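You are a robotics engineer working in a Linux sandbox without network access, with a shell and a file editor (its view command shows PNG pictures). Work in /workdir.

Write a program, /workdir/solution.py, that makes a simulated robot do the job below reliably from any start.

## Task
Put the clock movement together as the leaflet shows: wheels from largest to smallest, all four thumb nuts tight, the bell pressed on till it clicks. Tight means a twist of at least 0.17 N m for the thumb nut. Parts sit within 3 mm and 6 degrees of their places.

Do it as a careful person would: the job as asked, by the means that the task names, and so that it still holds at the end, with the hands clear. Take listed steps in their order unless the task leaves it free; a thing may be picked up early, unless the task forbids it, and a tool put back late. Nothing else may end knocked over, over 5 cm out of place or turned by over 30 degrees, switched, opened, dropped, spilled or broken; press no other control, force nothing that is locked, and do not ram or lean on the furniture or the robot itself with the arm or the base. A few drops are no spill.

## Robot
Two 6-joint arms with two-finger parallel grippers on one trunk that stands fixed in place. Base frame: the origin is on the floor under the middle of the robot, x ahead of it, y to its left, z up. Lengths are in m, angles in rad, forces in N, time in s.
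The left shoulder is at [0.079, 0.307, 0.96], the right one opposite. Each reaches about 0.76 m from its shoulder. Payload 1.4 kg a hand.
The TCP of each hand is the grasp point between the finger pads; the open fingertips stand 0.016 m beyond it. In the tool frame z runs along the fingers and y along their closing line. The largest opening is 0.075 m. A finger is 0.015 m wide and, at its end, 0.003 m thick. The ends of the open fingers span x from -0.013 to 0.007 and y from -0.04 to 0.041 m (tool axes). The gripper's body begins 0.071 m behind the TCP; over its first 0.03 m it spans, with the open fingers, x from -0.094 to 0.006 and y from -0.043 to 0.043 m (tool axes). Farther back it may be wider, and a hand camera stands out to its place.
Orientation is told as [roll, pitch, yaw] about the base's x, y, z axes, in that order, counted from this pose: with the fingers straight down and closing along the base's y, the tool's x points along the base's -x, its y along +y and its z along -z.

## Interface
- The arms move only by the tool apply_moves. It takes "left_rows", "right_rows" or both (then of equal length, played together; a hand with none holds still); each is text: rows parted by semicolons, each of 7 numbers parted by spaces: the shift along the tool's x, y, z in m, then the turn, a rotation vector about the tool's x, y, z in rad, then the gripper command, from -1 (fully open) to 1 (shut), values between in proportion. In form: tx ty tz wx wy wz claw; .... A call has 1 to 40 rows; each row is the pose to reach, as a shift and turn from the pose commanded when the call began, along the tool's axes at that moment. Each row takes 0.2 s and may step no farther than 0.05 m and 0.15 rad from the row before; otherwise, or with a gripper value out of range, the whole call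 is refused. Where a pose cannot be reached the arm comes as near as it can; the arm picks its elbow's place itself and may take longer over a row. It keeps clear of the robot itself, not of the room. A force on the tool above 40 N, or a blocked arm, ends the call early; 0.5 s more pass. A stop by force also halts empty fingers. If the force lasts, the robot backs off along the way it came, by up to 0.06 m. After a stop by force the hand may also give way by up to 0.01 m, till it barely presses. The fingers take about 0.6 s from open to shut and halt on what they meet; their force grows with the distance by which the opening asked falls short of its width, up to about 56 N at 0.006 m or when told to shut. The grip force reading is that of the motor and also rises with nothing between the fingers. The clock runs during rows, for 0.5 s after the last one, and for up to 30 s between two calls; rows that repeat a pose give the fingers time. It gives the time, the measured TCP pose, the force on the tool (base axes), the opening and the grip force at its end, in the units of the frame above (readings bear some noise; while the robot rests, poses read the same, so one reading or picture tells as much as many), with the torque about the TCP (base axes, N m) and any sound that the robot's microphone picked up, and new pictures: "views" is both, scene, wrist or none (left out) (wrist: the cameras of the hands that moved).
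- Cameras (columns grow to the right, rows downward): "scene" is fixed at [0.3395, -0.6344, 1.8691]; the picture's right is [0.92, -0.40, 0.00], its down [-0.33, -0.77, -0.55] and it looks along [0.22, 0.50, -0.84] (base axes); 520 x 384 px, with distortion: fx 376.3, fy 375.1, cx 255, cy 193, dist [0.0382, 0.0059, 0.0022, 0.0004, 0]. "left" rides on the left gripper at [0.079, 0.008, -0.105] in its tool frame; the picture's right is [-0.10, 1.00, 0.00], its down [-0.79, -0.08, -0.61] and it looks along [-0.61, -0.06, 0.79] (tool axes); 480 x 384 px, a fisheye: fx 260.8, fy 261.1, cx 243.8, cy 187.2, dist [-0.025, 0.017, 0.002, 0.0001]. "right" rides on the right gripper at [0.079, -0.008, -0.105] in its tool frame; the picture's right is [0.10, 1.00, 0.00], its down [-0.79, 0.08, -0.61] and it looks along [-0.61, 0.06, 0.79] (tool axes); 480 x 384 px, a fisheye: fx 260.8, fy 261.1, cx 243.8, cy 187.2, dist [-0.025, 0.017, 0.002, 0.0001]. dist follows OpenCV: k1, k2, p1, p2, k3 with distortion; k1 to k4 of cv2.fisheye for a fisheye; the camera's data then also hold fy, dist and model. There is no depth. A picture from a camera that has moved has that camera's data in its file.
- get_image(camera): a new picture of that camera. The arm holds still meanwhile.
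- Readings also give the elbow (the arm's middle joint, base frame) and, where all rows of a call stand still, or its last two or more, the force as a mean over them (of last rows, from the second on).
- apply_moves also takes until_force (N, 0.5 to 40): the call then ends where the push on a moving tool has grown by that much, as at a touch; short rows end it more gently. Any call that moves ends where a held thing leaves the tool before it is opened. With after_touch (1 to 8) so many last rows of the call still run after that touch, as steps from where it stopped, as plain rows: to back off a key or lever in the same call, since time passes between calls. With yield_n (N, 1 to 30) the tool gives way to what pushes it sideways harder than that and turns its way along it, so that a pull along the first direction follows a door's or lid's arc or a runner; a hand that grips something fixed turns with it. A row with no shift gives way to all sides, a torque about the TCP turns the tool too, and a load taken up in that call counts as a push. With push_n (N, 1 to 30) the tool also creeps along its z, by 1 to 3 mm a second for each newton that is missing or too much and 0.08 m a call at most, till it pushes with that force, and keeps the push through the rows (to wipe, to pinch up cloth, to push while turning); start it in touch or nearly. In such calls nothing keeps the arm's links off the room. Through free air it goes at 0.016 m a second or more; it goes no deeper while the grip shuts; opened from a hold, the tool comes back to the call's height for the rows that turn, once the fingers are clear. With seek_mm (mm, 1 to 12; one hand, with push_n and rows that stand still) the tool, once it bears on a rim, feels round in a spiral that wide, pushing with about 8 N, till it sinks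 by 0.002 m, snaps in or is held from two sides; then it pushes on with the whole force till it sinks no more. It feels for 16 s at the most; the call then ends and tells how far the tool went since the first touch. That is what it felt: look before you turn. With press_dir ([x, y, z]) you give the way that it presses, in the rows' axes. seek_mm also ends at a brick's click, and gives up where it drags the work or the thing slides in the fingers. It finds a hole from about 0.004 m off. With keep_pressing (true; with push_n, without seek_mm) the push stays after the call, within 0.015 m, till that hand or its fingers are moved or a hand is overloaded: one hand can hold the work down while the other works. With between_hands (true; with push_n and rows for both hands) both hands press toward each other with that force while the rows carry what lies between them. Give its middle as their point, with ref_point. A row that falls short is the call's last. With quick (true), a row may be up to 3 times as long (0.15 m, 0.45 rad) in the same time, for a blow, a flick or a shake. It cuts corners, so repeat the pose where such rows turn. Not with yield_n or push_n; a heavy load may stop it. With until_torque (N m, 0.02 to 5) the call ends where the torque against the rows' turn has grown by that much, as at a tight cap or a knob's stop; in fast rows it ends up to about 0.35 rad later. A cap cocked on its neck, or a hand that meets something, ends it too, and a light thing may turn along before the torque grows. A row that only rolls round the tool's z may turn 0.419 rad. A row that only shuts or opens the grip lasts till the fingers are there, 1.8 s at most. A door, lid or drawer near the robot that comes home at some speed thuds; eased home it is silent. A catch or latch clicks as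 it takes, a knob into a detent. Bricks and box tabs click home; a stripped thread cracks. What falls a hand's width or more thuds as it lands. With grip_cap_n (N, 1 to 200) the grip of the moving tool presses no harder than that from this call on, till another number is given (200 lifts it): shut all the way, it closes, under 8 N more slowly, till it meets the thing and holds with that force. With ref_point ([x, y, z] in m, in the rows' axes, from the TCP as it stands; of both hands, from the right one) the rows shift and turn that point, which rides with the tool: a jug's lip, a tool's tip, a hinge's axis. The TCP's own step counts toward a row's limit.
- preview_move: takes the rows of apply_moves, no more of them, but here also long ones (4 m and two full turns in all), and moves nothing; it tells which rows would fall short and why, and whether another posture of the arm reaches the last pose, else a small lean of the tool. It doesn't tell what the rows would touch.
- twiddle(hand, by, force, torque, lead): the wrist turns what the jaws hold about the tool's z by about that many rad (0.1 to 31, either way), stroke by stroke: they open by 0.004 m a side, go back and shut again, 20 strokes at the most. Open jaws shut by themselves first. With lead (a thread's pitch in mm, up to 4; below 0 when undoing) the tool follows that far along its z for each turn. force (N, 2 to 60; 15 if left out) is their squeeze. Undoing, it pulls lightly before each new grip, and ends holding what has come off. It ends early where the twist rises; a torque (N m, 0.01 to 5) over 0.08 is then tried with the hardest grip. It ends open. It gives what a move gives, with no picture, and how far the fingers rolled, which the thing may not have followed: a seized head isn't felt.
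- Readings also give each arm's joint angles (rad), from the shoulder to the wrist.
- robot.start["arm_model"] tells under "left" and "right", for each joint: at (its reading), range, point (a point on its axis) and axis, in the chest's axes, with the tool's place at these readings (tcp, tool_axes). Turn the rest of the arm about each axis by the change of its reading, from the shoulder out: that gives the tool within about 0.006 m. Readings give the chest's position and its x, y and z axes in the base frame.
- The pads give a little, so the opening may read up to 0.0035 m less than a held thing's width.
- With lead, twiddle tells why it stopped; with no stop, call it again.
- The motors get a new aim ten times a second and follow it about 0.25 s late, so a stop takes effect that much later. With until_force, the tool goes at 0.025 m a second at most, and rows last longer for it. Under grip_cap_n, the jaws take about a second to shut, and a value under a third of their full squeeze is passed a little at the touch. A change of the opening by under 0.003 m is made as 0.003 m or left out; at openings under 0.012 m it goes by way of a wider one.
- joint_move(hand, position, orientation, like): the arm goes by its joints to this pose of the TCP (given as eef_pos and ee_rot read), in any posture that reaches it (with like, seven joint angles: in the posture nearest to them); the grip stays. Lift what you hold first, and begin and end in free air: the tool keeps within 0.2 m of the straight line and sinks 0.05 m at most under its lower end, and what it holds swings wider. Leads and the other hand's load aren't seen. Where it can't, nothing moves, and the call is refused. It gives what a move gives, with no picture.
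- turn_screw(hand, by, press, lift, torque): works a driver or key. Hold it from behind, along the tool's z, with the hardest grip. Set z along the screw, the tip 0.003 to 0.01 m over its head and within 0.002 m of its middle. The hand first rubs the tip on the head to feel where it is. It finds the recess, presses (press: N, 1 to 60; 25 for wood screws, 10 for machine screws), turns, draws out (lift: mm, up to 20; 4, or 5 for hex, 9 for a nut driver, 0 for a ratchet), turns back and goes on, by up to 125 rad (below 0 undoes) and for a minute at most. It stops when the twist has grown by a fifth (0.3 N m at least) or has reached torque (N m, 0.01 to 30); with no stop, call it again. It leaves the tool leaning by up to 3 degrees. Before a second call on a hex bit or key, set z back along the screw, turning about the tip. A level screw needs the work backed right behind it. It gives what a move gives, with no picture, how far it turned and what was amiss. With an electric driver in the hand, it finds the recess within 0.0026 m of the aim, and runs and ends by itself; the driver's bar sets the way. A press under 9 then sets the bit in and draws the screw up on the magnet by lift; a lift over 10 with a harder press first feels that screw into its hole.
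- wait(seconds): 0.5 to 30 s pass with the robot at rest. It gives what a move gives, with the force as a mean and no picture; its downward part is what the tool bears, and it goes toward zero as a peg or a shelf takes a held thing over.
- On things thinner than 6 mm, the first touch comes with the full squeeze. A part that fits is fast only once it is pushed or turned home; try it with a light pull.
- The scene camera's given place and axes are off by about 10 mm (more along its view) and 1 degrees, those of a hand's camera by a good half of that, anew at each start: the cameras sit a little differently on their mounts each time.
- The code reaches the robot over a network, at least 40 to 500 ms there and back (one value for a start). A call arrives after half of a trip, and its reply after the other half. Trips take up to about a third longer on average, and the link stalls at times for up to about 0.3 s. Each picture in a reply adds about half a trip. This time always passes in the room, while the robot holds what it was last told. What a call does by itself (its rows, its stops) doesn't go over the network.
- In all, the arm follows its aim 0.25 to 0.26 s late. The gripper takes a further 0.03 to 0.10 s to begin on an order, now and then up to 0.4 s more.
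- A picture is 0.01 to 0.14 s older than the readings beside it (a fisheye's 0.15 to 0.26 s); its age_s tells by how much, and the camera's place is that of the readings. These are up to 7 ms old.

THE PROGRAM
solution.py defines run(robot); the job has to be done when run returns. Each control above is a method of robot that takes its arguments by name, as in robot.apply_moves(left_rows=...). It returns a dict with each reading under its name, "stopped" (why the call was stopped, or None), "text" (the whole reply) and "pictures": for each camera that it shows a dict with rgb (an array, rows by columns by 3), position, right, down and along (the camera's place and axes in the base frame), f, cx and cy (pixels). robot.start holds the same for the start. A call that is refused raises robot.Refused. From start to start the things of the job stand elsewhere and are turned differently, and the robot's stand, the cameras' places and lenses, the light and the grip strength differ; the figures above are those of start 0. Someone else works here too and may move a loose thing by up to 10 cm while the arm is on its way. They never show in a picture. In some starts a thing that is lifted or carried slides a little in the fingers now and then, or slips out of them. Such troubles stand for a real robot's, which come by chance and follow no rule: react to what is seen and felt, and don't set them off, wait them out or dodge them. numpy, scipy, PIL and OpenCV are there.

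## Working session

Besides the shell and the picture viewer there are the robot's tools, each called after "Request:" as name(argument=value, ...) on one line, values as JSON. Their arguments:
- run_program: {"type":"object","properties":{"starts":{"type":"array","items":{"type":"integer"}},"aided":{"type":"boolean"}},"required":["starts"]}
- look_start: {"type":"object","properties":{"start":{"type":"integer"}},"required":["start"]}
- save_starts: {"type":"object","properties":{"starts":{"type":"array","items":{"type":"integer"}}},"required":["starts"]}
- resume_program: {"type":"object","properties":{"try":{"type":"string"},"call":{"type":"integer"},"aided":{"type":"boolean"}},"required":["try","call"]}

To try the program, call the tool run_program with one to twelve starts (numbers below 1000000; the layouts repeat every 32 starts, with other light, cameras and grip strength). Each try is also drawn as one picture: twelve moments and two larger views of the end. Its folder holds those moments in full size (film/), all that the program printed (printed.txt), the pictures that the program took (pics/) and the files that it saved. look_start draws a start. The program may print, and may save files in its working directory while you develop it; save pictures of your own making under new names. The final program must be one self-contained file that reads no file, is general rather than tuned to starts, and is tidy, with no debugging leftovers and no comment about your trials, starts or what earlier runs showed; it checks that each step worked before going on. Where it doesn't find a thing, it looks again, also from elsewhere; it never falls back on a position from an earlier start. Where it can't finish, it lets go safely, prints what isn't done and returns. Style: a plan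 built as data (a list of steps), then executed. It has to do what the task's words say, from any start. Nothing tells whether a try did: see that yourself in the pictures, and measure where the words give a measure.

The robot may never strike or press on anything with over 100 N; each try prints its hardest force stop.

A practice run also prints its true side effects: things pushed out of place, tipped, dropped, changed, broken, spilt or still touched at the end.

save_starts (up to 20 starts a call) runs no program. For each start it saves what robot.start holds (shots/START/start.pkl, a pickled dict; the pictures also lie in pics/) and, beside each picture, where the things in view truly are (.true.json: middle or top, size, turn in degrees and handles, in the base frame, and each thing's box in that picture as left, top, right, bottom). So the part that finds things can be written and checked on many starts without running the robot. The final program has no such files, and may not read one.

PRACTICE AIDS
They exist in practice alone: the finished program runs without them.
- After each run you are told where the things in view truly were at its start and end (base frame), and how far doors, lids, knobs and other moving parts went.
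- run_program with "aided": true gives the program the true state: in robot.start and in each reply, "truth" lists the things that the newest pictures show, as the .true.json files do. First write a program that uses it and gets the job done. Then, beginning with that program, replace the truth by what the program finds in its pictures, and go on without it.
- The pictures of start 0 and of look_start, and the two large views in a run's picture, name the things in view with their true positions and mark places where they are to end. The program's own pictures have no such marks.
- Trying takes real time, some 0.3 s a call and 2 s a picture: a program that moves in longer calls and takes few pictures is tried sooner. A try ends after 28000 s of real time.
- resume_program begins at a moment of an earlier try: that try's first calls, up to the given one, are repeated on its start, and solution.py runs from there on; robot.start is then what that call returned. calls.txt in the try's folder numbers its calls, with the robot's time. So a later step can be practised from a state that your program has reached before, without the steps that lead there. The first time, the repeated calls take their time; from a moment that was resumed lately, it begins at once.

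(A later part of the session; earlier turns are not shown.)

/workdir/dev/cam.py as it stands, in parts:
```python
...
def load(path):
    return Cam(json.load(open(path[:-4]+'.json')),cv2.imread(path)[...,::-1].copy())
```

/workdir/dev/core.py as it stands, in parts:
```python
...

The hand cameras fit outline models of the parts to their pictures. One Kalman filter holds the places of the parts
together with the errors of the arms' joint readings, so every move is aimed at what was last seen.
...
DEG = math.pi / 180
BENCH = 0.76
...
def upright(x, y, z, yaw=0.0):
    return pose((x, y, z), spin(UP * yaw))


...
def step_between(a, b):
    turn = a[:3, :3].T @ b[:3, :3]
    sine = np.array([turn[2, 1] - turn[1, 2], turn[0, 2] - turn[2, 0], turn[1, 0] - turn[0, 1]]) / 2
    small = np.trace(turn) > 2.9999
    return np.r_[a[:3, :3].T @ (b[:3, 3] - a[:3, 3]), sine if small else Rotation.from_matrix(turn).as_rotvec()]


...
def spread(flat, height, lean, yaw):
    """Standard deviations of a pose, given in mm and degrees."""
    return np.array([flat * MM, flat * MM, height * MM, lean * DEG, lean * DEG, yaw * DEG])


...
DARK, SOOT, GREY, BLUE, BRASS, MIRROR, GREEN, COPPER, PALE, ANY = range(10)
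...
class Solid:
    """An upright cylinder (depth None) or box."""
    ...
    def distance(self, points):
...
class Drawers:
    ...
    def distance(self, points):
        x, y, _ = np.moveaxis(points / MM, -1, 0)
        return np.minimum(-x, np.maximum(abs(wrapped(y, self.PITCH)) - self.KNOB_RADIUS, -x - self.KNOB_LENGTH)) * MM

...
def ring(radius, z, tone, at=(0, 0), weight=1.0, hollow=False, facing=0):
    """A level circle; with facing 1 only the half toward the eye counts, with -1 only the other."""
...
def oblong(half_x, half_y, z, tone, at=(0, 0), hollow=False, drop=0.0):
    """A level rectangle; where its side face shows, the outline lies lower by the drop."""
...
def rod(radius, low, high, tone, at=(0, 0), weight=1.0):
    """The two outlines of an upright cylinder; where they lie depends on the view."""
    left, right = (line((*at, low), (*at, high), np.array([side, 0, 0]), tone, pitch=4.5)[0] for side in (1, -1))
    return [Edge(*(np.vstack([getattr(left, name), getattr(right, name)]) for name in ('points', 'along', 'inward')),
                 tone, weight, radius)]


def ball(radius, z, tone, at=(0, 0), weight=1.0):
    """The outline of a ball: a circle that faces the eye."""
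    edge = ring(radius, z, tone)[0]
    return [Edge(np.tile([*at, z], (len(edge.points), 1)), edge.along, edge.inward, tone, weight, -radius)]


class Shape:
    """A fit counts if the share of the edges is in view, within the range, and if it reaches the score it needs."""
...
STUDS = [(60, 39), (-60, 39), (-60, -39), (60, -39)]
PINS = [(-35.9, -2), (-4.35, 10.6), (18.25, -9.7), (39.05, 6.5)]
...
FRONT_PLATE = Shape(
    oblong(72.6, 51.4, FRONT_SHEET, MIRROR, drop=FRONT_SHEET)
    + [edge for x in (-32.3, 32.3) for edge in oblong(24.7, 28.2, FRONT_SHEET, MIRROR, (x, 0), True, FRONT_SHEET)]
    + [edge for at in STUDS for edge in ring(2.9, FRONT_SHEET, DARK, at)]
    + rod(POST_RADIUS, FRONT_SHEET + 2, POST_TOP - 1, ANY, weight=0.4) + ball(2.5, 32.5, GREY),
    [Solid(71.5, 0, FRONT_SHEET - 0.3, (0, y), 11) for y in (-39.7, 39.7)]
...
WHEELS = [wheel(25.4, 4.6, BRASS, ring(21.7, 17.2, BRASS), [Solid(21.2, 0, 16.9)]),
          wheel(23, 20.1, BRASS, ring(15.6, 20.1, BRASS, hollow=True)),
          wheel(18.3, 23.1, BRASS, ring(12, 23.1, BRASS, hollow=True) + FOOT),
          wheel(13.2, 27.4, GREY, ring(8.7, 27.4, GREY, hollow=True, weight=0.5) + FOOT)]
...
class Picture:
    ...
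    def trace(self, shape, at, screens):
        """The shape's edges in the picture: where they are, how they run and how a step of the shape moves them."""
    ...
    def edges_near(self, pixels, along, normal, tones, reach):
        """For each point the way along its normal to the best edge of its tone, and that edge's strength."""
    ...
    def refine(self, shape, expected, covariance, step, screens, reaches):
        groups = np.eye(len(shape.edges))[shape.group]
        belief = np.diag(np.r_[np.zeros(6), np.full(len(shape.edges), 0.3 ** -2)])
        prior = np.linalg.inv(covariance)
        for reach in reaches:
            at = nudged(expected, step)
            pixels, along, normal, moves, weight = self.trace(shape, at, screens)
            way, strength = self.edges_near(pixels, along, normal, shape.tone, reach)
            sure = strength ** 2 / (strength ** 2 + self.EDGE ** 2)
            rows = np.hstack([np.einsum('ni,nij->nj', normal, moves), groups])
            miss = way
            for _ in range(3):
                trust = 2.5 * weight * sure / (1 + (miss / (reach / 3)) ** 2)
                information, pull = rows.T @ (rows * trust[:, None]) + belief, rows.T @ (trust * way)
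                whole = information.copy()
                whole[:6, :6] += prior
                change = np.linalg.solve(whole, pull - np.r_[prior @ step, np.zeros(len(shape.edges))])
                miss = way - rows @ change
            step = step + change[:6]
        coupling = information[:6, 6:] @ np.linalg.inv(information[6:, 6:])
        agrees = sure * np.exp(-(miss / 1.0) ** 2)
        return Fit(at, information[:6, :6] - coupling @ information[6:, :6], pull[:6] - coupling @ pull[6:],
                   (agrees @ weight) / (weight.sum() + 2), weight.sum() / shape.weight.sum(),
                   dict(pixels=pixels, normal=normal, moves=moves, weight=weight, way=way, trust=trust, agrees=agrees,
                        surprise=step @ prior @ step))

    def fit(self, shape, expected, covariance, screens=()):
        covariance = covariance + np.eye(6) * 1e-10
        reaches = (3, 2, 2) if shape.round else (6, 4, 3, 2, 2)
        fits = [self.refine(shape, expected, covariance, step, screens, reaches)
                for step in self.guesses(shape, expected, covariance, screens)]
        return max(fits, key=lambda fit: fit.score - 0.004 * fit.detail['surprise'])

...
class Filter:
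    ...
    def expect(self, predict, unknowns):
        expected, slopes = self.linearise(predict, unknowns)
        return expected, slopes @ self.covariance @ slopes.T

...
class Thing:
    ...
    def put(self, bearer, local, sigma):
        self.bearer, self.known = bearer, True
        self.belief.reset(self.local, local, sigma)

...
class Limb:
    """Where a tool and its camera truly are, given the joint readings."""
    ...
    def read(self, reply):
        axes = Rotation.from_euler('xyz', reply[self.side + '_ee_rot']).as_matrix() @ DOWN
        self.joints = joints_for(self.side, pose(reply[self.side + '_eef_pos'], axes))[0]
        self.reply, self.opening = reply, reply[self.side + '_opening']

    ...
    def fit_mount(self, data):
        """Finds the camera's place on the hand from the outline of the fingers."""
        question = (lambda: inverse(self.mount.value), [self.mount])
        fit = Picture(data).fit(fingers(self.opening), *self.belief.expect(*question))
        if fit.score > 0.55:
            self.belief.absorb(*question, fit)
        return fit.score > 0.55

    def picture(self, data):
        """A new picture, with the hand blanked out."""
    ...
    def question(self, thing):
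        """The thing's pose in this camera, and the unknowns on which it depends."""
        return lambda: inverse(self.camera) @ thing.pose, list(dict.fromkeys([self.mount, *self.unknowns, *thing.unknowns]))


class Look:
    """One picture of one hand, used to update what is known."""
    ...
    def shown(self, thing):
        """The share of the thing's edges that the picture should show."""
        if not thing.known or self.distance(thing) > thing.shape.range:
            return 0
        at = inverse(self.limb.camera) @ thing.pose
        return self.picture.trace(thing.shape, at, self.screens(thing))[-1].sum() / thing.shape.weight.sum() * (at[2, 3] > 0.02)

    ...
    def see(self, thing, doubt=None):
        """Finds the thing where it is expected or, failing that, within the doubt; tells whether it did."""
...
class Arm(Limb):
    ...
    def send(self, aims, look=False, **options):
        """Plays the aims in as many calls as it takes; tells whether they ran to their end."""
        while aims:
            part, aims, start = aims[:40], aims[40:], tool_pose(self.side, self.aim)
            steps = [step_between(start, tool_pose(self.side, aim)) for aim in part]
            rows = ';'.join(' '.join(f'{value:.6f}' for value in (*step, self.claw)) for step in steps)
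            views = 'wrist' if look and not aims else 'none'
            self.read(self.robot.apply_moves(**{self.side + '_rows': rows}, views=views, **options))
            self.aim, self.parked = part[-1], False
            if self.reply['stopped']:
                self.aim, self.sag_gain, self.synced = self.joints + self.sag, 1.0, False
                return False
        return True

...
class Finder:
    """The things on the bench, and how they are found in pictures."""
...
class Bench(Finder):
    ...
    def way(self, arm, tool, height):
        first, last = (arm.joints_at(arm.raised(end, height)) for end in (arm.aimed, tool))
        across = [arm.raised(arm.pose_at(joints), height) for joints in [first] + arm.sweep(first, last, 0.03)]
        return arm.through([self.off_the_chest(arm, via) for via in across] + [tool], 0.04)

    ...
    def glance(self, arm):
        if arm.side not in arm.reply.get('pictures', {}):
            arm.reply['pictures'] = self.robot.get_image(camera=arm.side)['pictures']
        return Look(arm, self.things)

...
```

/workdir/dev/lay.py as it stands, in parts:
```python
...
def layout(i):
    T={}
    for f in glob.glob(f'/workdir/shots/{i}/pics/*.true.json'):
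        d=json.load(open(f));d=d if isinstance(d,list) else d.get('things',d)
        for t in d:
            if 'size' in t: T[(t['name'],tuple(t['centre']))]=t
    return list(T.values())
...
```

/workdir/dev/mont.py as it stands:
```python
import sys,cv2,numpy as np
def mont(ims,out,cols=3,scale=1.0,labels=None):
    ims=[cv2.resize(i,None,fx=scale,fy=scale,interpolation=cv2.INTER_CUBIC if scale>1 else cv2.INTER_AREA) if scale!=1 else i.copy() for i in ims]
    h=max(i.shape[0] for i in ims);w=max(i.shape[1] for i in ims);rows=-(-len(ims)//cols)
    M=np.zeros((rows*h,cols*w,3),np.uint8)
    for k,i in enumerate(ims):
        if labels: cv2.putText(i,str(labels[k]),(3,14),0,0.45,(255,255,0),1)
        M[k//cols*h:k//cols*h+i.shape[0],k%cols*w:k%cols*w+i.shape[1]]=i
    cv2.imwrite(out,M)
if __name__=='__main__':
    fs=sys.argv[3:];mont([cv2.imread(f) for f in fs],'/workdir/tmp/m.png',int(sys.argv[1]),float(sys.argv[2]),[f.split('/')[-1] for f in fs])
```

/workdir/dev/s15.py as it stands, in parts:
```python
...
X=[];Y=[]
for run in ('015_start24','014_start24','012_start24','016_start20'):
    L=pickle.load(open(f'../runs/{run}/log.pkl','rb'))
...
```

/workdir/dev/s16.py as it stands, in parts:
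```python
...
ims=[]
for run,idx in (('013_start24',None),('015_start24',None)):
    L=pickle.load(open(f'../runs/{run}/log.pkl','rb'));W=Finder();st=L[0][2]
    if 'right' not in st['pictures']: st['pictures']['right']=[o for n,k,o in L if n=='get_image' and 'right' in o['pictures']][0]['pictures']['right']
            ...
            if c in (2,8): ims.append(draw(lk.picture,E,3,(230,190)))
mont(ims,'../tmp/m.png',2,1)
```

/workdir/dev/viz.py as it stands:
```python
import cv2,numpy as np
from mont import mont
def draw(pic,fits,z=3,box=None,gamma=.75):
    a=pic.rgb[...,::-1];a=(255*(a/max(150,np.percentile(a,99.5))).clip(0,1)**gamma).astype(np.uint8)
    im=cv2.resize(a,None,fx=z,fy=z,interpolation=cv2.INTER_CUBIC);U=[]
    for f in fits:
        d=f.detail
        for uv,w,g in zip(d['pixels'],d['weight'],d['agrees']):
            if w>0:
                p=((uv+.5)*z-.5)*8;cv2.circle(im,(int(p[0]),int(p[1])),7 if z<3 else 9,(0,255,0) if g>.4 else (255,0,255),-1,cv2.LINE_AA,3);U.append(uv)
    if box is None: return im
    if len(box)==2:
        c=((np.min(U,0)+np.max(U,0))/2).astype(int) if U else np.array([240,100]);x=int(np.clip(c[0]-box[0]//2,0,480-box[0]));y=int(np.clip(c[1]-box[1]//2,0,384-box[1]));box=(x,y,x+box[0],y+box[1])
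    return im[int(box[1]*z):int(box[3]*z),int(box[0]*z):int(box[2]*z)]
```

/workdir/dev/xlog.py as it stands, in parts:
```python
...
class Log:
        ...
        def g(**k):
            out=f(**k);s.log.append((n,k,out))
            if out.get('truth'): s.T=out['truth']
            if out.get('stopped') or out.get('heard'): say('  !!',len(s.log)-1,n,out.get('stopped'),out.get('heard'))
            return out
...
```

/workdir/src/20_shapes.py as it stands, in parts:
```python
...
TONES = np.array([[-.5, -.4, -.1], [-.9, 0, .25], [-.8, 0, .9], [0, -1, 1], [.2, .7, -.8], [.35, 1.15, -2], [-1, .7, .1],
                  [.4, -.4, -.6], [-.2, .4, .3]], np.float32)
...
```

View /workdir/tmp/m.png

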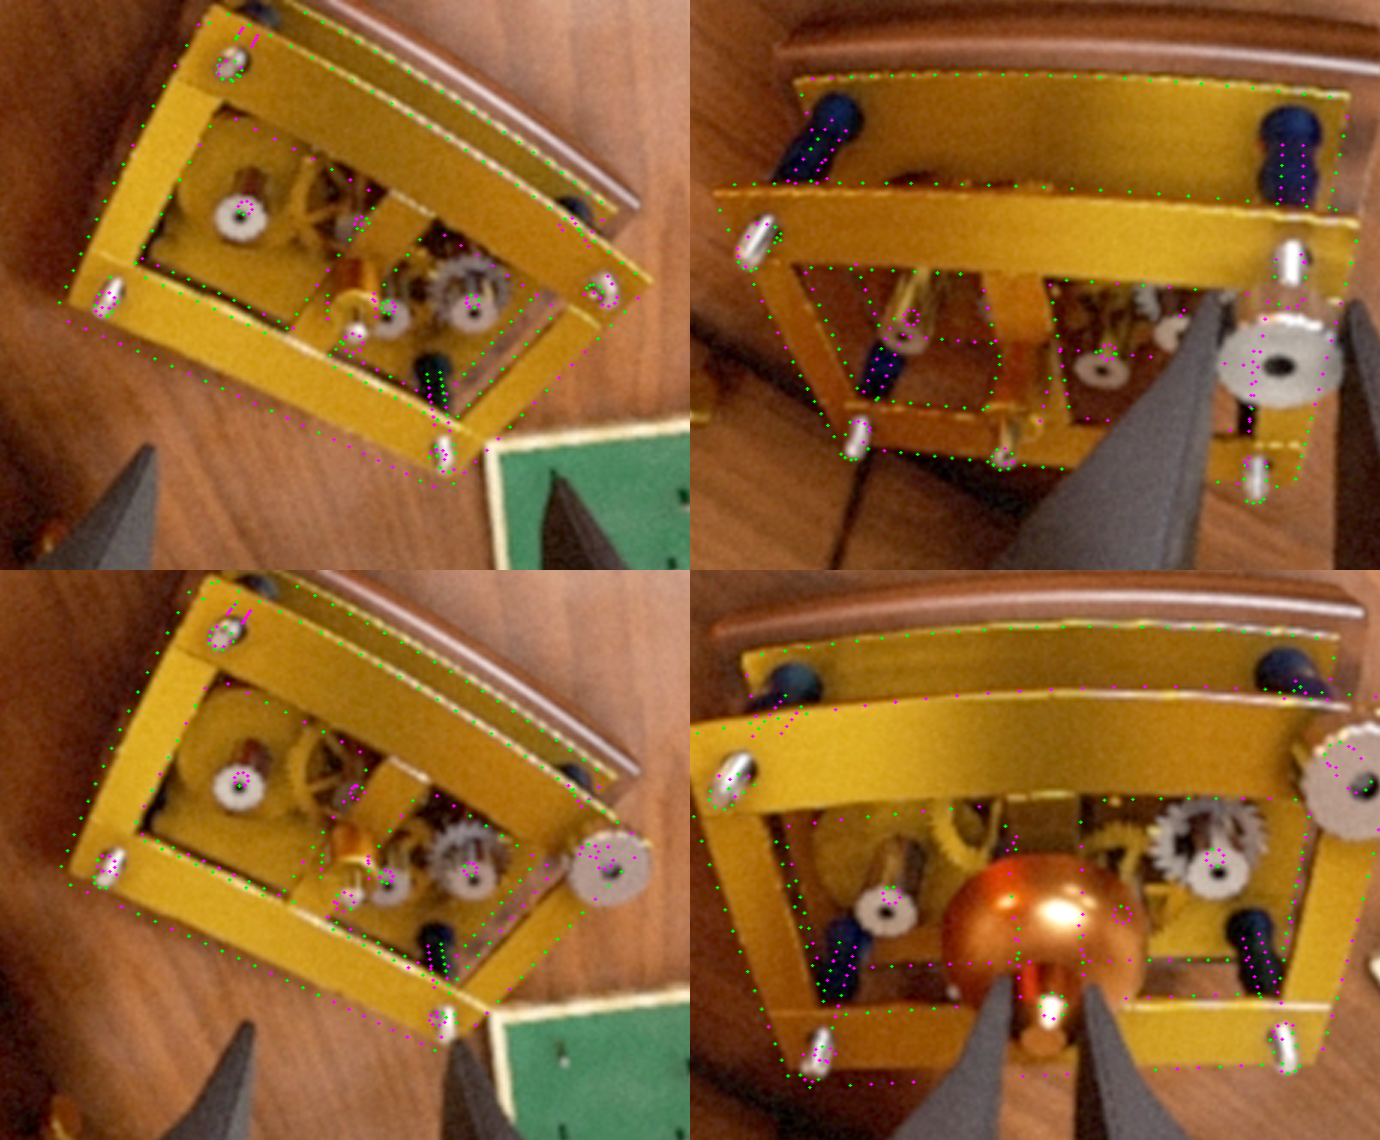

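```bash
cd /workdir/dev; python -c "
from lay import *
S={}
for i in range(32):
    for t in layout(i): S.setdefault(t['name'],{}).setdefault(tuple(t['size']),[]).append(i)
for n,v in S.items(): print(n,{k:(len(x) if len(x)>4 else x) for k,x in v.items()})
import pickle
L=pickle.load(open('../runs/013_start24/log.pkl','rb'));print([t for t in L[7][2]['truth'] if 'plate' in t['name']])
"; cat ba2.py
```

```text
clock back plate {(0.164, 0.12, 0.087): 32}
spring barrel {(0.052, 0.049, 0.04): 32}
large wheel {(0.045, 0.043, 0.04): 32}
middle wheel {(0.037, 0.035, 0.04): 32}
small wheel {(0.029, 0.028, 0.04): 32}
blued pillar {(0.016, 0.016, 0.042): 128}
clock front plate {(0.144, 0.102, 0.033): 32}
thumb nut {(0.025, 0.025, 0.014): 128}
copper bell {(0.044, 0.042, 0.028): 32}
plate rest {(0.08, 0.112, 0.01): 21}
green baize board {(0.26, 0.124, 0.024): 10}
[{'name': 'clock back plate', 'centre': [0.446, -0.015, 0.803], 'size': [0.164, 0.12, 0.087], 'yaw': 134.0, 'tilt': 0, 'foot_top_z': [0.76, 0.847]}, {'name': 'clock front plate', 'centre': [0.446, -0.014, 0.849], 'size': [0.144, 0.102, 0.033], 'yaw': -46.0, 'tilt': 0, 'foot_top_z': [0.833, 0.866]}, {'name': 'plate rest', 'centre': [0.388, -0.205, 0.765], 'size': [0.08, 0.112, 0.01], 'yaw': -90.0, 'tilt': 0, 'foot_top_z': [0.76, 0.77]}]
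from ba1 import *
D=pickle.load(open('../tmp/ba.pkl','rb'));P=dict(P0);keys=list(P);K=len(keys)
SIG=np.array([1.5]*K)
for k,v in dict(pz=.01,tz=.01,hz=.01,nz=.01,fz=.01).items(): SIG[keys.index(k)]=v
def measure(S,R,v,reach,SS=None):
    pic=v['pic'];inv=inverse(v['cam']);out=[]
    for j in v['good']:
        t=R['things'][j];sh=S[t['name']];at=inv@t['pose']
        scr=[(S[o['name']],inv@o['pose']) for o in R['things'] if o is not t and o['name']!='tray' and np.linalg.norm(o['pose'][:3,3]-t['pose'][:3,3])<.15]
        px,al,nm,mv,w=pic.trace(sh,at,scr);way,st=pic.edges_near(px,al,nm,sh.tone,reach);sure=st**2/(st**2+pic.EDGE**2)
        J=np.einsum('ni,nij->nj',nm,mv);Js=np.zeros((len(J),K));eye=inverse(at)[:3,3];p0=sh.seen_from(eye)[0]
        for k,(S2,dk) in enumerate(SS or []):
            s2=S2[t['name']]
            if len(s2.points)==len(sh.points) and (abs(s2.points-sh.points).max()>0 or abs(s2.bulge-sh.bulge).max()>0): Js[:,k]=(J[:,:3]*(s2.seen_from(eye)[0]-p0)).sum(1)/dk
        Rm,p=at[:3,:3],at[:3,3];X=np.array([[0,-p[2],p[1]],[p[2],0,-p[0]],[-p[1],p[0],0]]);Ad=np.block([[Rm.T,-Rm.T@X],[np.zeros((3,3)),Rm.T]])
        out.append(dict(j=j,J=J,Jc=-J@Ad,Js=Js,way=way,w=w*sure*(.25 if not sh.round else .6),weight=w,pixels=px,agrees=sure*np.exp(-way**2),group=sh.group,name=t['name']))
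    return out
for it,reach in enumerate([4,3,3,2,2,2]):
    S=build(P);SS=[(build(dict(P,**{k:P[k]+1e-3})),1e-3) for k in keys]
    Hs=np.diag(SIG**-2.);bs=Hs@(np.array([P0[k]-P[k] for k in keys]));keep=[];stat={}
    for R in D:
        n=6*len(R['things']);N=K+n;H=np.zeros((N,N));b=np.zeros(N);vs=[]
        for j,t in enumerate(R['things']):
            sl=slice(K+6*j,K+6*j+6);rd=S[t['name']].round
            if t['true'] is None: pr=spread(50,.1,.03,10)**-2;e=np.zeros(6);e[2]=BENCH-t['pose'][2,3];e[3:5]=np.cross(UP,t['pose'][2,:3])[:2]
            else: pr=spread(.32,.1,.03 if not rd else .3,.01 if rd else .32)**-2;e=step_between(t['pose'],t['true'])
            H[sl,sl]+=np.diag(pr);b[sl]+=pr*e
        for v in R['views']:
            Hc=np.diag(spread(10,10,3,3)**-2);bc=np.zeros(6);X=np.zeros((N,6));ms=measure(S,R,v,reach,SS);v['ms']=[{k:m[k] for k in('pixels','weight','agrees','name')} for m in ms]
            for m in ms:
                w=m['w']/(1+(m['way']/(reach/3))**2)*3;A=np.zeros((len(w),N));A[:,:K]=m['Js'];A[:,K+6*m['j']:K+6*m['j']+6]=m['J']
                H+=A.T@(A*w[:,None]);b+=A.T@(w*m['way']);X+=A.T@(m['Jc']*w[:,None]);Hc+=m['Jc'].T@(m['Jc']*w[:,None]);bc+=m['Jc'].T@(w*m['way'])
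                s=stat.setdefault(m['name'],np.zeros((3,m['group'].max()+1)));G=np.eye(s.shape[1])[m['group']].T;s+=[G@m['weight'],G@(m['weight']*m['agrees']),G@(m['weight']*m['agrees']*m['way'])]
            Hi=np.linalg.inv(Hc);H-=X@Hi@X.T;b-=X@Hi@bc;vs.append((Hi,X,bc))
        Ht=np.linalg.inv(H[K:,K:]);Hs+=H[:K,:K]-H[:K,K:]@Ht@H[K:,:K];bs+=b[:K]-H[:K,K:]@Ht@b[K:];keep.append((Ht,H[K:,:K].copy(),b[K:].copy(),vs))
    x=np.linalg.solve(Hs,bs)
    for k,d in zip(keys,x): P[k]+=d
    for R,(Ht,X,b,vs) in zip(D,keep):
        y=Ht@(b-X@x)
        for j,t in enumerate(R['things']): t['pose']=nudged(t['pose'],y[6*j:6*j+6])
        for v,(Hi,Xc,bc) in zip(R['views'],vs): v['cam']=nudged(v['cam'],Hi@(bc-Xc.T@np.r_[x,y]))
    print(it,abs(x).max().round(2),flush=True)
sd=np.sqrt(np.diag(np.linalg.inv(Hs)));print(' '.join(f'{k}={P[k]:.2f}' for k in keys))
for n,s in stat.items(): print(n,'agree',s[1]/(s[0]+1e-9))
for n in S:
    E=np.array([(t['pose'][:3,3]-t['true'][:3,3])/MM for R in D for t in R['things'] if t['name']==n and t['true'] is not None])
    if len(E): print(n,E.std(0),E.mean(0))
pickle.dump((P,D),open('../tmp/ba2.pkl','wb'))
```

```bash
cd /workdir/dev; cat > s17.py <<'E'
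import pickle,sys
from core import *
from viz import draw
from mont import mont
np.set_printoptions(precision=2,suppress=True,linewidth=200)
def closed(t1=MIRROR,t2=MIRROR):
    E=(oblong(72.3,51.5,31,BRASS)+oblong(72.4,51.3,76,t1,drop=3)+[e for x in (-32.3,32.3) for e in oblong(24.7,28.2,76,t2,(x,0),True,3)]
      +[e for at in STUDS for e in rod(3.05,78,85,GREY,at,1.5)+ring(2.6,87.7,GREY,at,.7,facing=-1)+rod(5.7,41,45,BLUE,at)+rod(6.6,50,54,BLUE,at)+ring(7.8,31.5,BLUE,at,facing=1)]
      +ball(2.5,105.5,GREY))
    S=([Solid(82,0,24,depth=60),Solid(71.8,0,30.7,depth=51)]+[Solid(5.2,31,73,at) for at in STUDS]+[Solid(2.2,0,87,at) for at in STUDS]
      +[Solid(s.radius,s.low+73,s.high+73,s.at,s.depth) for s in FRONT_PLATE.solids]+[Solid(s.radius,s.low+31,s.high+31,at) for w,at in zip(WHEELS,PINS) for s in w.solids])
    return Shape(E,S,False)
def views():
  for run in ('013_start24','014_start24','015_start24'):
    L=pickle.load(open(f'../runs/{run}/log.pkl','rb'));st=L[0][2]
    if 'right' not in st['pictures']: st['pictures']['right']=[o for n,k,o in L if n=='get_image' and 'right' in o['pictures']][0]['pictures']['right']
    yield run,L,st
if __name__=='__main__':
  for t1,t2 in ((MIRROR,MIRROR),(MIRROR,ANY),(ANY,ANY),(BRASS,BRASS)):
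    sh=closed(t1,t2);ims=[];G=np.zeros((3,len(sh.edges)))
    for run,L,st in views():
        W=Finder();A=Limb(W.belief,'right',st);ok=A.fit_mount(st['pictures']['right']);T=[t for n,k,o in L for t in o.get('truth',[]) if t['name']=='clock back plate'][0]
        W.plate.shape=sh;W.plate.put(None,upright(*T['centre'][:2],BENCH,T['yaw']*DEG),spread(1,.3,.1,.5));S=[]
        for i,(n,k,o) in enumerate(L):
            if n=='apply_moves' and 'right' in o.get('pictures',{}) and len(S)<12:
                A.read(o);lk=Look(A,W.things)
                if lk.shown(W.plate)<.3 or lk.distance(W.plate)>.33: continue
                lk.see(W.plate,spread(6,3,1.5,3));f=lk.fits[W.plate];S.append(f.score);d=f.detail;g=np.eye(len(sh.edges))[sh.group].T;G+=[g@d['weight'],g@(d['weight']*d['agrees']),g@(d['weight']*d['agrees']*d['way'])]
                if len(S) in (2,8) and run!='014_start24': ims.append(draw(lk.picture,[f],3,(230,190)))
        print(t1,t2,run[:3],ok,np.array(S),A.offsets.value/DEG)
    print('   agree',(G[1]/(G[0]+1e-9))[[0,1,2,3,4,5,6,7,8,-1]],'bias',(G[2]/(G[1]+1e-9))[[0,1,2,3,4,5,6,7,8,-1]])
    if (t1,t2)==(MIRROR,ANY): mont(ims,'../tmp/m.png',2,1)
E
python s17.py
```

```text
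5 5 013 True [0.63 0.56 0.56 0.53 0.55 0.51 0.53 0.55 0.65 0.6  0.52 0.53] [ 0.72 -0.57  0.84 -1.43  0.81 -0.35]
5 5 014 True [0.54 0.54 0.55 0.55 0.61 0.64 0.57 0.62 0.61 0.62 0.61 0.61] [ 0.84 -0.37  0.72 -1.43  0.86 -0.65]
5 5 015 True [0.61 0.47 0.47 0.49 0.47 0.49 0.51 0.51 0.52 0.53 0.5  0.5 ] [ 0.45 -0.38  0.65 -1.37  0.13 -1.37]
   agree [0.66 0.54 0.62 0.42 0.15 0.2  0.12 0.2  0.42 0.46] bias [ 0.4  -0.07 -0.24 -0.08 -0.17  0.32 -0.39 -0.21 -0.31 -0.2 ]
5 9 013 True [0.66 0.66 0.57 0.56 0.55 0.53 0.54 0.57 0.6  0.59 0.55 0.55] [ 0.75 -0.5   0.71 -1.25  0.81 -0.33]
5 9 014 True [0.6  0.63 0.56 0.55 0.59 0.63 0.56 0.59 0.58 0.58 0.57 0.58] [ 0.84 -0.41  0.63 -1.23  0.8  -0.85]
5 9 015 True [0.64 0.61 0.5  0.53 0.53 0.52 0.53 0.55 0.55 0.55 0.53 0.52] [ 0.59 -0.46  0.8  -1.48  0.51 -1.09]
   agree [0.66 0.54 0.66 0.55 0.14 0.21 0.14 0.19 0.41 0.48] bias [ 0.46  0.03  0.49  0.39 -0.18  0.31 -0.38 -0.18 -0.32 -0.26]
9 9 013 True [0.67 0.72 0.66 0.64 0.66 0.64 0.63 0.54 0.59 0.59 0.62 0.51] [ 0.72 -0.56  0.71 -1.32  0.83 -0.46]
9 9 014 True [0.66 0.69 0.65 0.63 0.59 0.61 0.55 0.58 0.56 0.57 0.56 0.57] [ 0.89 -0.34  0.49 -1.22  0.88 -0.77]
9 9 015 True [0.66 0.7  0.52 0.58 0.56 0.5  0.52 0.54 0.52 0.54 0.52 0.5 ] [ 0.61 -0.42  0.62 -1.3   0.53 -1.31]
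   agree [0.67 0.63 0.66 0.55 0.15 0.17 0.14 0.18 0.35 0.49] bias [ 0.31  0.78  0.66  0.55 -0.    0.35 -0.33 -0.17 -0.38 -0.3 ]
4 4 013 True [0.62 0.56 0.56 0.55 0.55 0.52 0.53 0.55 0.61 0.59 0.54 0.52] [ 0.71 -0.59  0.84 -1.39  0.76 -0.36]
4 4 014 True [0.58 0.54 0.54 0.54 0.58 0.62 0.55 0.6  0.59 0.6  0.57 0.58] [ 0.84 -0.36  0.69 -1.42  0.85 -0.66]
4 4 015 True [0.6  0.5  0.46 0.48 0.46 0.48 0.51 0.51 0.51 0.51 0.49 0.48] [ 0.44 -0.44  0.76 -1.43  0.16 -1.31]
   agree [0.65 0.53 0.58 0.41 0.15 0.21 0.11 0.18 0.41 0.48] bias [ 0.35  0.24  0.07  0.04 -0.07  0.37 -0.25 -0.22 -0.29 -0.27]
```

View /workdir/tmp/m.png

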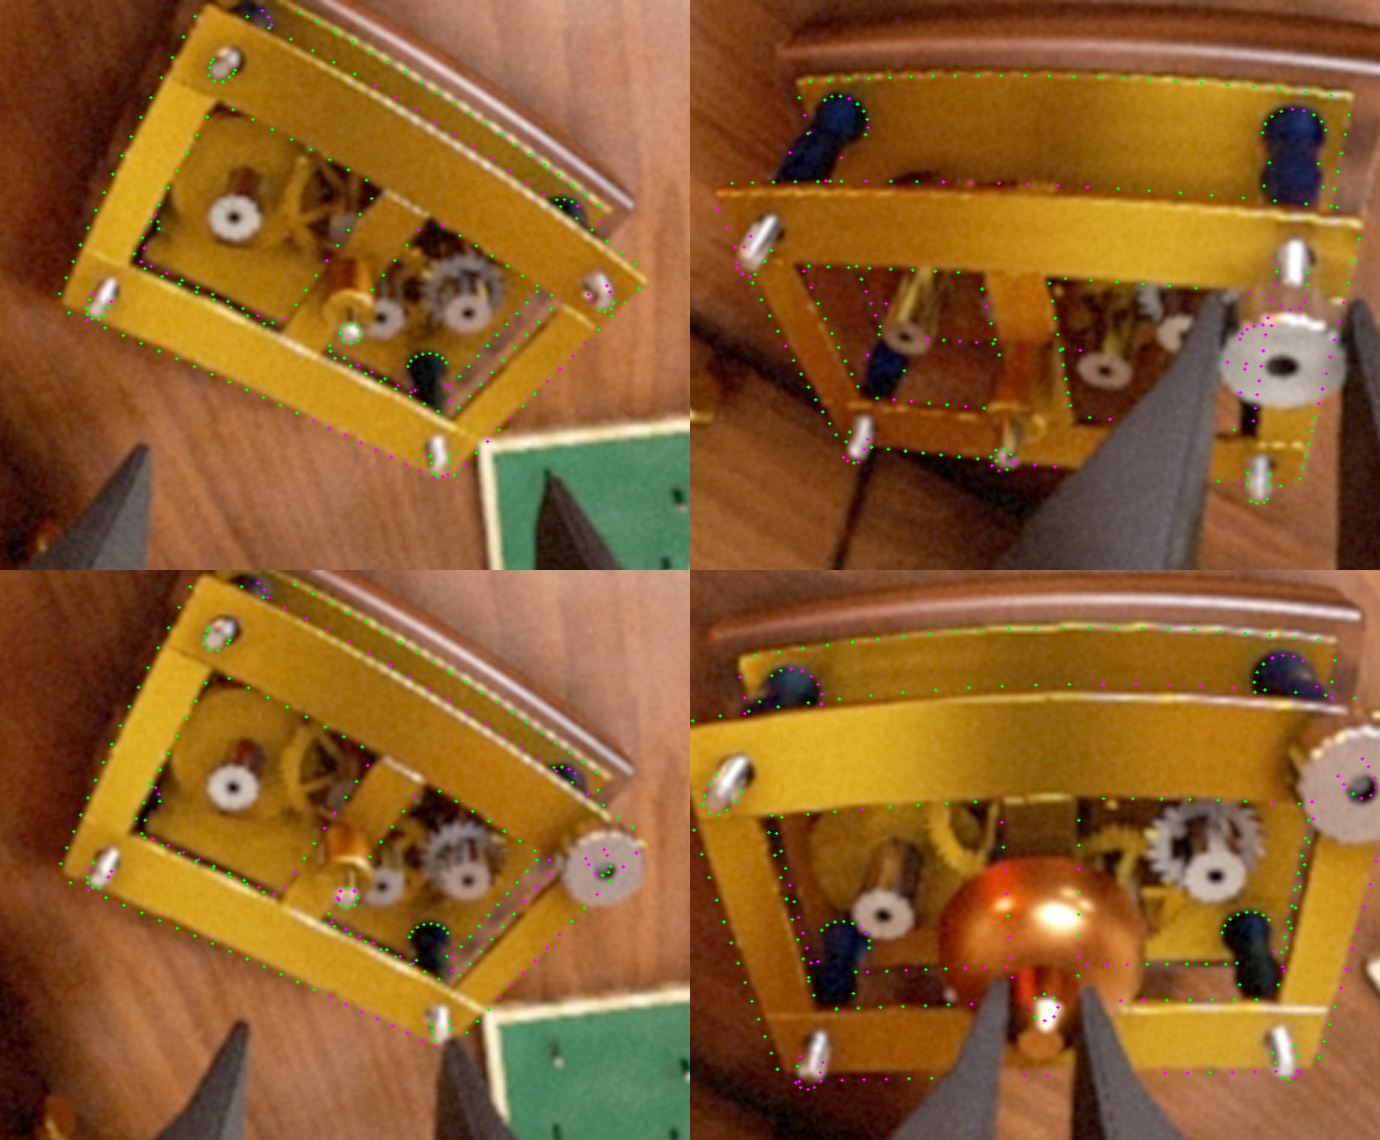

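```bash
cd /workdir/dev; cat > s18.py <<'E'
from s17 import *
sh=closed();run,L,st=next(views())
W=Finder();A=Limb(W.belief,'right',st);A.fit_mount(st['pictures']['right']);T=[t for n,k,o in L for t in o.get('truth',[]) if t['name']=='clock back plate'][0]
W.plate.shape=sh;W.plate.put(None,upright(*T['centre'][:2],BENCH,T['yaw']*DEG),spread(1,.3,.1,.5));ims=[]
for i in (8,33):
    A.read(L[i][2]);lk=Look(A,W.things);e,C=W.belief.expect(*A.question(W.plate));print('sd',np.sqrt(np.diag(C))*1000,'age',L[i][2]['pictures']['right']['age_s'])
    for nm,C2 in (('prior',C),('wide',np.diag(spread(10,10,3,3)**2))):
        f=lk.picture.fit(sh,e,C2);px,al,n,mv,w=lk.picture.trace(sh,f.pose,());way,s=lk.picture.edges_near(px,al,n,sh.tone,6)
        print(i,nm,'%.2f'%f.score,step_between(e,f.pose)*1000,'surprise %.1f'%f.detail['surprise'])
        for g in range(4):
            print('   ',g,' '.join('%.1f(%.2f)'%(np.median(way[m]),np.median(s[m])) if m.sum()>2 else '-' for d in ([1,0,0],[-1,0,0],[0,1,0],[0,-1,0]) for m in [(sh.group==g)&(w>0)&(sh.inward@d>.9)]))
        if nm=='wide':
            ims.append(draw(lk.picture,[f],3,(230,190)));v=lk.picture.colours@TONES[MIRROR];lk.picture.rgb=np.dstack([((v-np.median(v))*70+100).clip(0,255)]*3);ims.append(draw(lk.picture,[f],3,(230,190),1))
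mont(ims[:2],'../tmp/m.png',2,1)
E
python s18.py
```

```text
sd [13.11 19.87 11.6  51.81 33.09 46.  ] age 0.182
8 prior 0.55 [ -0.11   7.23  -0.25  19.04 -11.37  -1.47] surprise 0.6
    0 - 1.0(0.21) 1.1(0.14) 1.0(0.26)
    1 -0.6(0.41) 0.4(0.38) -0.0(0.31) 3.9(0.84)
    2 0.8(0.28) -0.8(0.26) 3.3(0.21) 3.3(0.58)
    3 1.0(0.69) -0.7(0.36) -1.5(0.47) 3.9(0.74)
8 wide 0.56 [  0.07   7.05  -0.89  14.62 -10.28  -3.09] surprise 0.6
    0 - 0.9(0.21) 1.0(0.14) 1.1(0.25)
    1 -0.9(0.41) 0.4(0.37) -0.2(0.31) 4.2(0.84)
    2 0.7(0.26) -0.5(0.26) 2.8(0.21) 3.7(0.58)
    3 1.2(0.70) -0.6(0.36) -1.9(0.47) 4.1(0.71)
sd [10.72 17.85 12.36 52.56 32.29 45.74] age 0.178
33 prior 0.65 [ -1.96   5.92  -3.19  29.39 -19.36 -18.96] surprise 4.6
    0 - -0.0(0.19) 0.1(0.15) -0.2(0.14)
    1 0.1(0.23) 0.1(0.28) -0.2(0.22) 4.4(0.27)
    2 -0.1(0.17) -0.3(0.29) - -
    3 0.4(0.30) 0.7(0.21) -0.4(0.06) 0.3(0.26)
33 wide 0.66 [ -2.02   6.    -3.23  31.01 -19.53 -19.32] surprise 1.1
    0 - -0.1(0.19) -0.0(0.15) -0.1(0.14)
    1 0.1(0.23) 0.1(0.28) -0.2(0.22) 4.2(0.27)
    2 -0.1(0.17) -0.2(0.29) - -
    3 0.4(0.30) 0.7(0.21) -0.2(0.06) 0.3(0.26)
```

View /workdir/tmp/m.png

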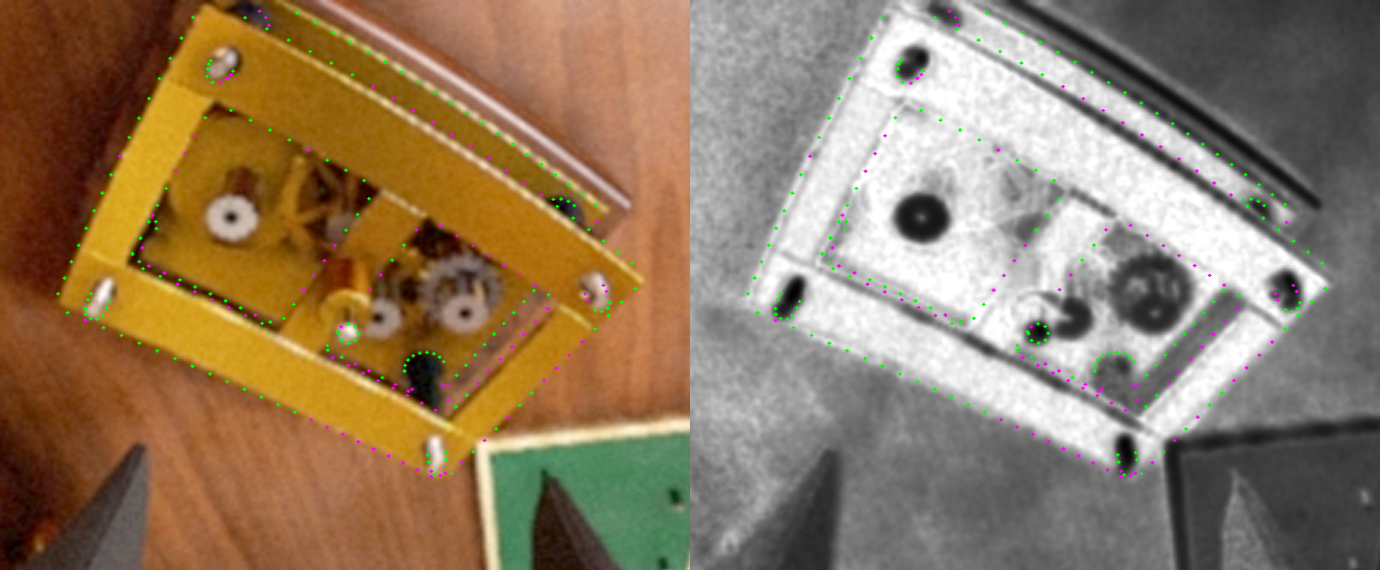

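```bash
cd /workdir/dev; cat > s19.py <<'E'
import pickle,sys,cv2,numpy as np
from core import *
from mont import mont
ims=[]
for run,i,c in (('017_start3',8,(80,185)),('017_start10',8,(55,160)),('017_start26',9,(220,190)),('013_start24',8,(190,70)),('015_start24',29,(190,70))):
    o=pickle.load(open(f'../runs/{run}/log.pkl','rb'))[i][2];d=[v for kk,v in o['pictures'].items() if kk!='scene'][0];P=Picture(d)
    x0=max(0,c[0]-65);y0=c[1]-45;sl=np.s_[y0:y0+90,x0:x0+130];a=P.rgb[sl]
    ims.append((255*(a/np.percentile(a,99.5)).clip(0,1)**.8)[...,::-1].astype(np.uint8))
    S=cv2.GaussianBlur(P.rgb,(0,0),.6);lev=np.median(P.rgb[10:160].mean(2));off=.2*lev+3
    G=lambda v,s:cv2.GaussianBlur(v.astype(np.float32),(0,0),s)
    for v in ((S[...,1]-S[...,2])/(G(S[...,0],4)+off)*3,(S[...,1]-S[...,2])/(G(S[...,0]-S[...,2],.6)+off)*2,(S[...,1]-S[...,2])/(G(S.mean(2),1.3)+off)*2):
        v=v[sl];ims.append(cv2.cvtColor(((v-np.median(v))*200+128).clip(0,255).astype(np.uint8),cv2.COLOR_GRAY2BGR))
mont(ims,'../tmp/m.png',4,2.4)
E
python s19.py
```

```text
(no output)
```

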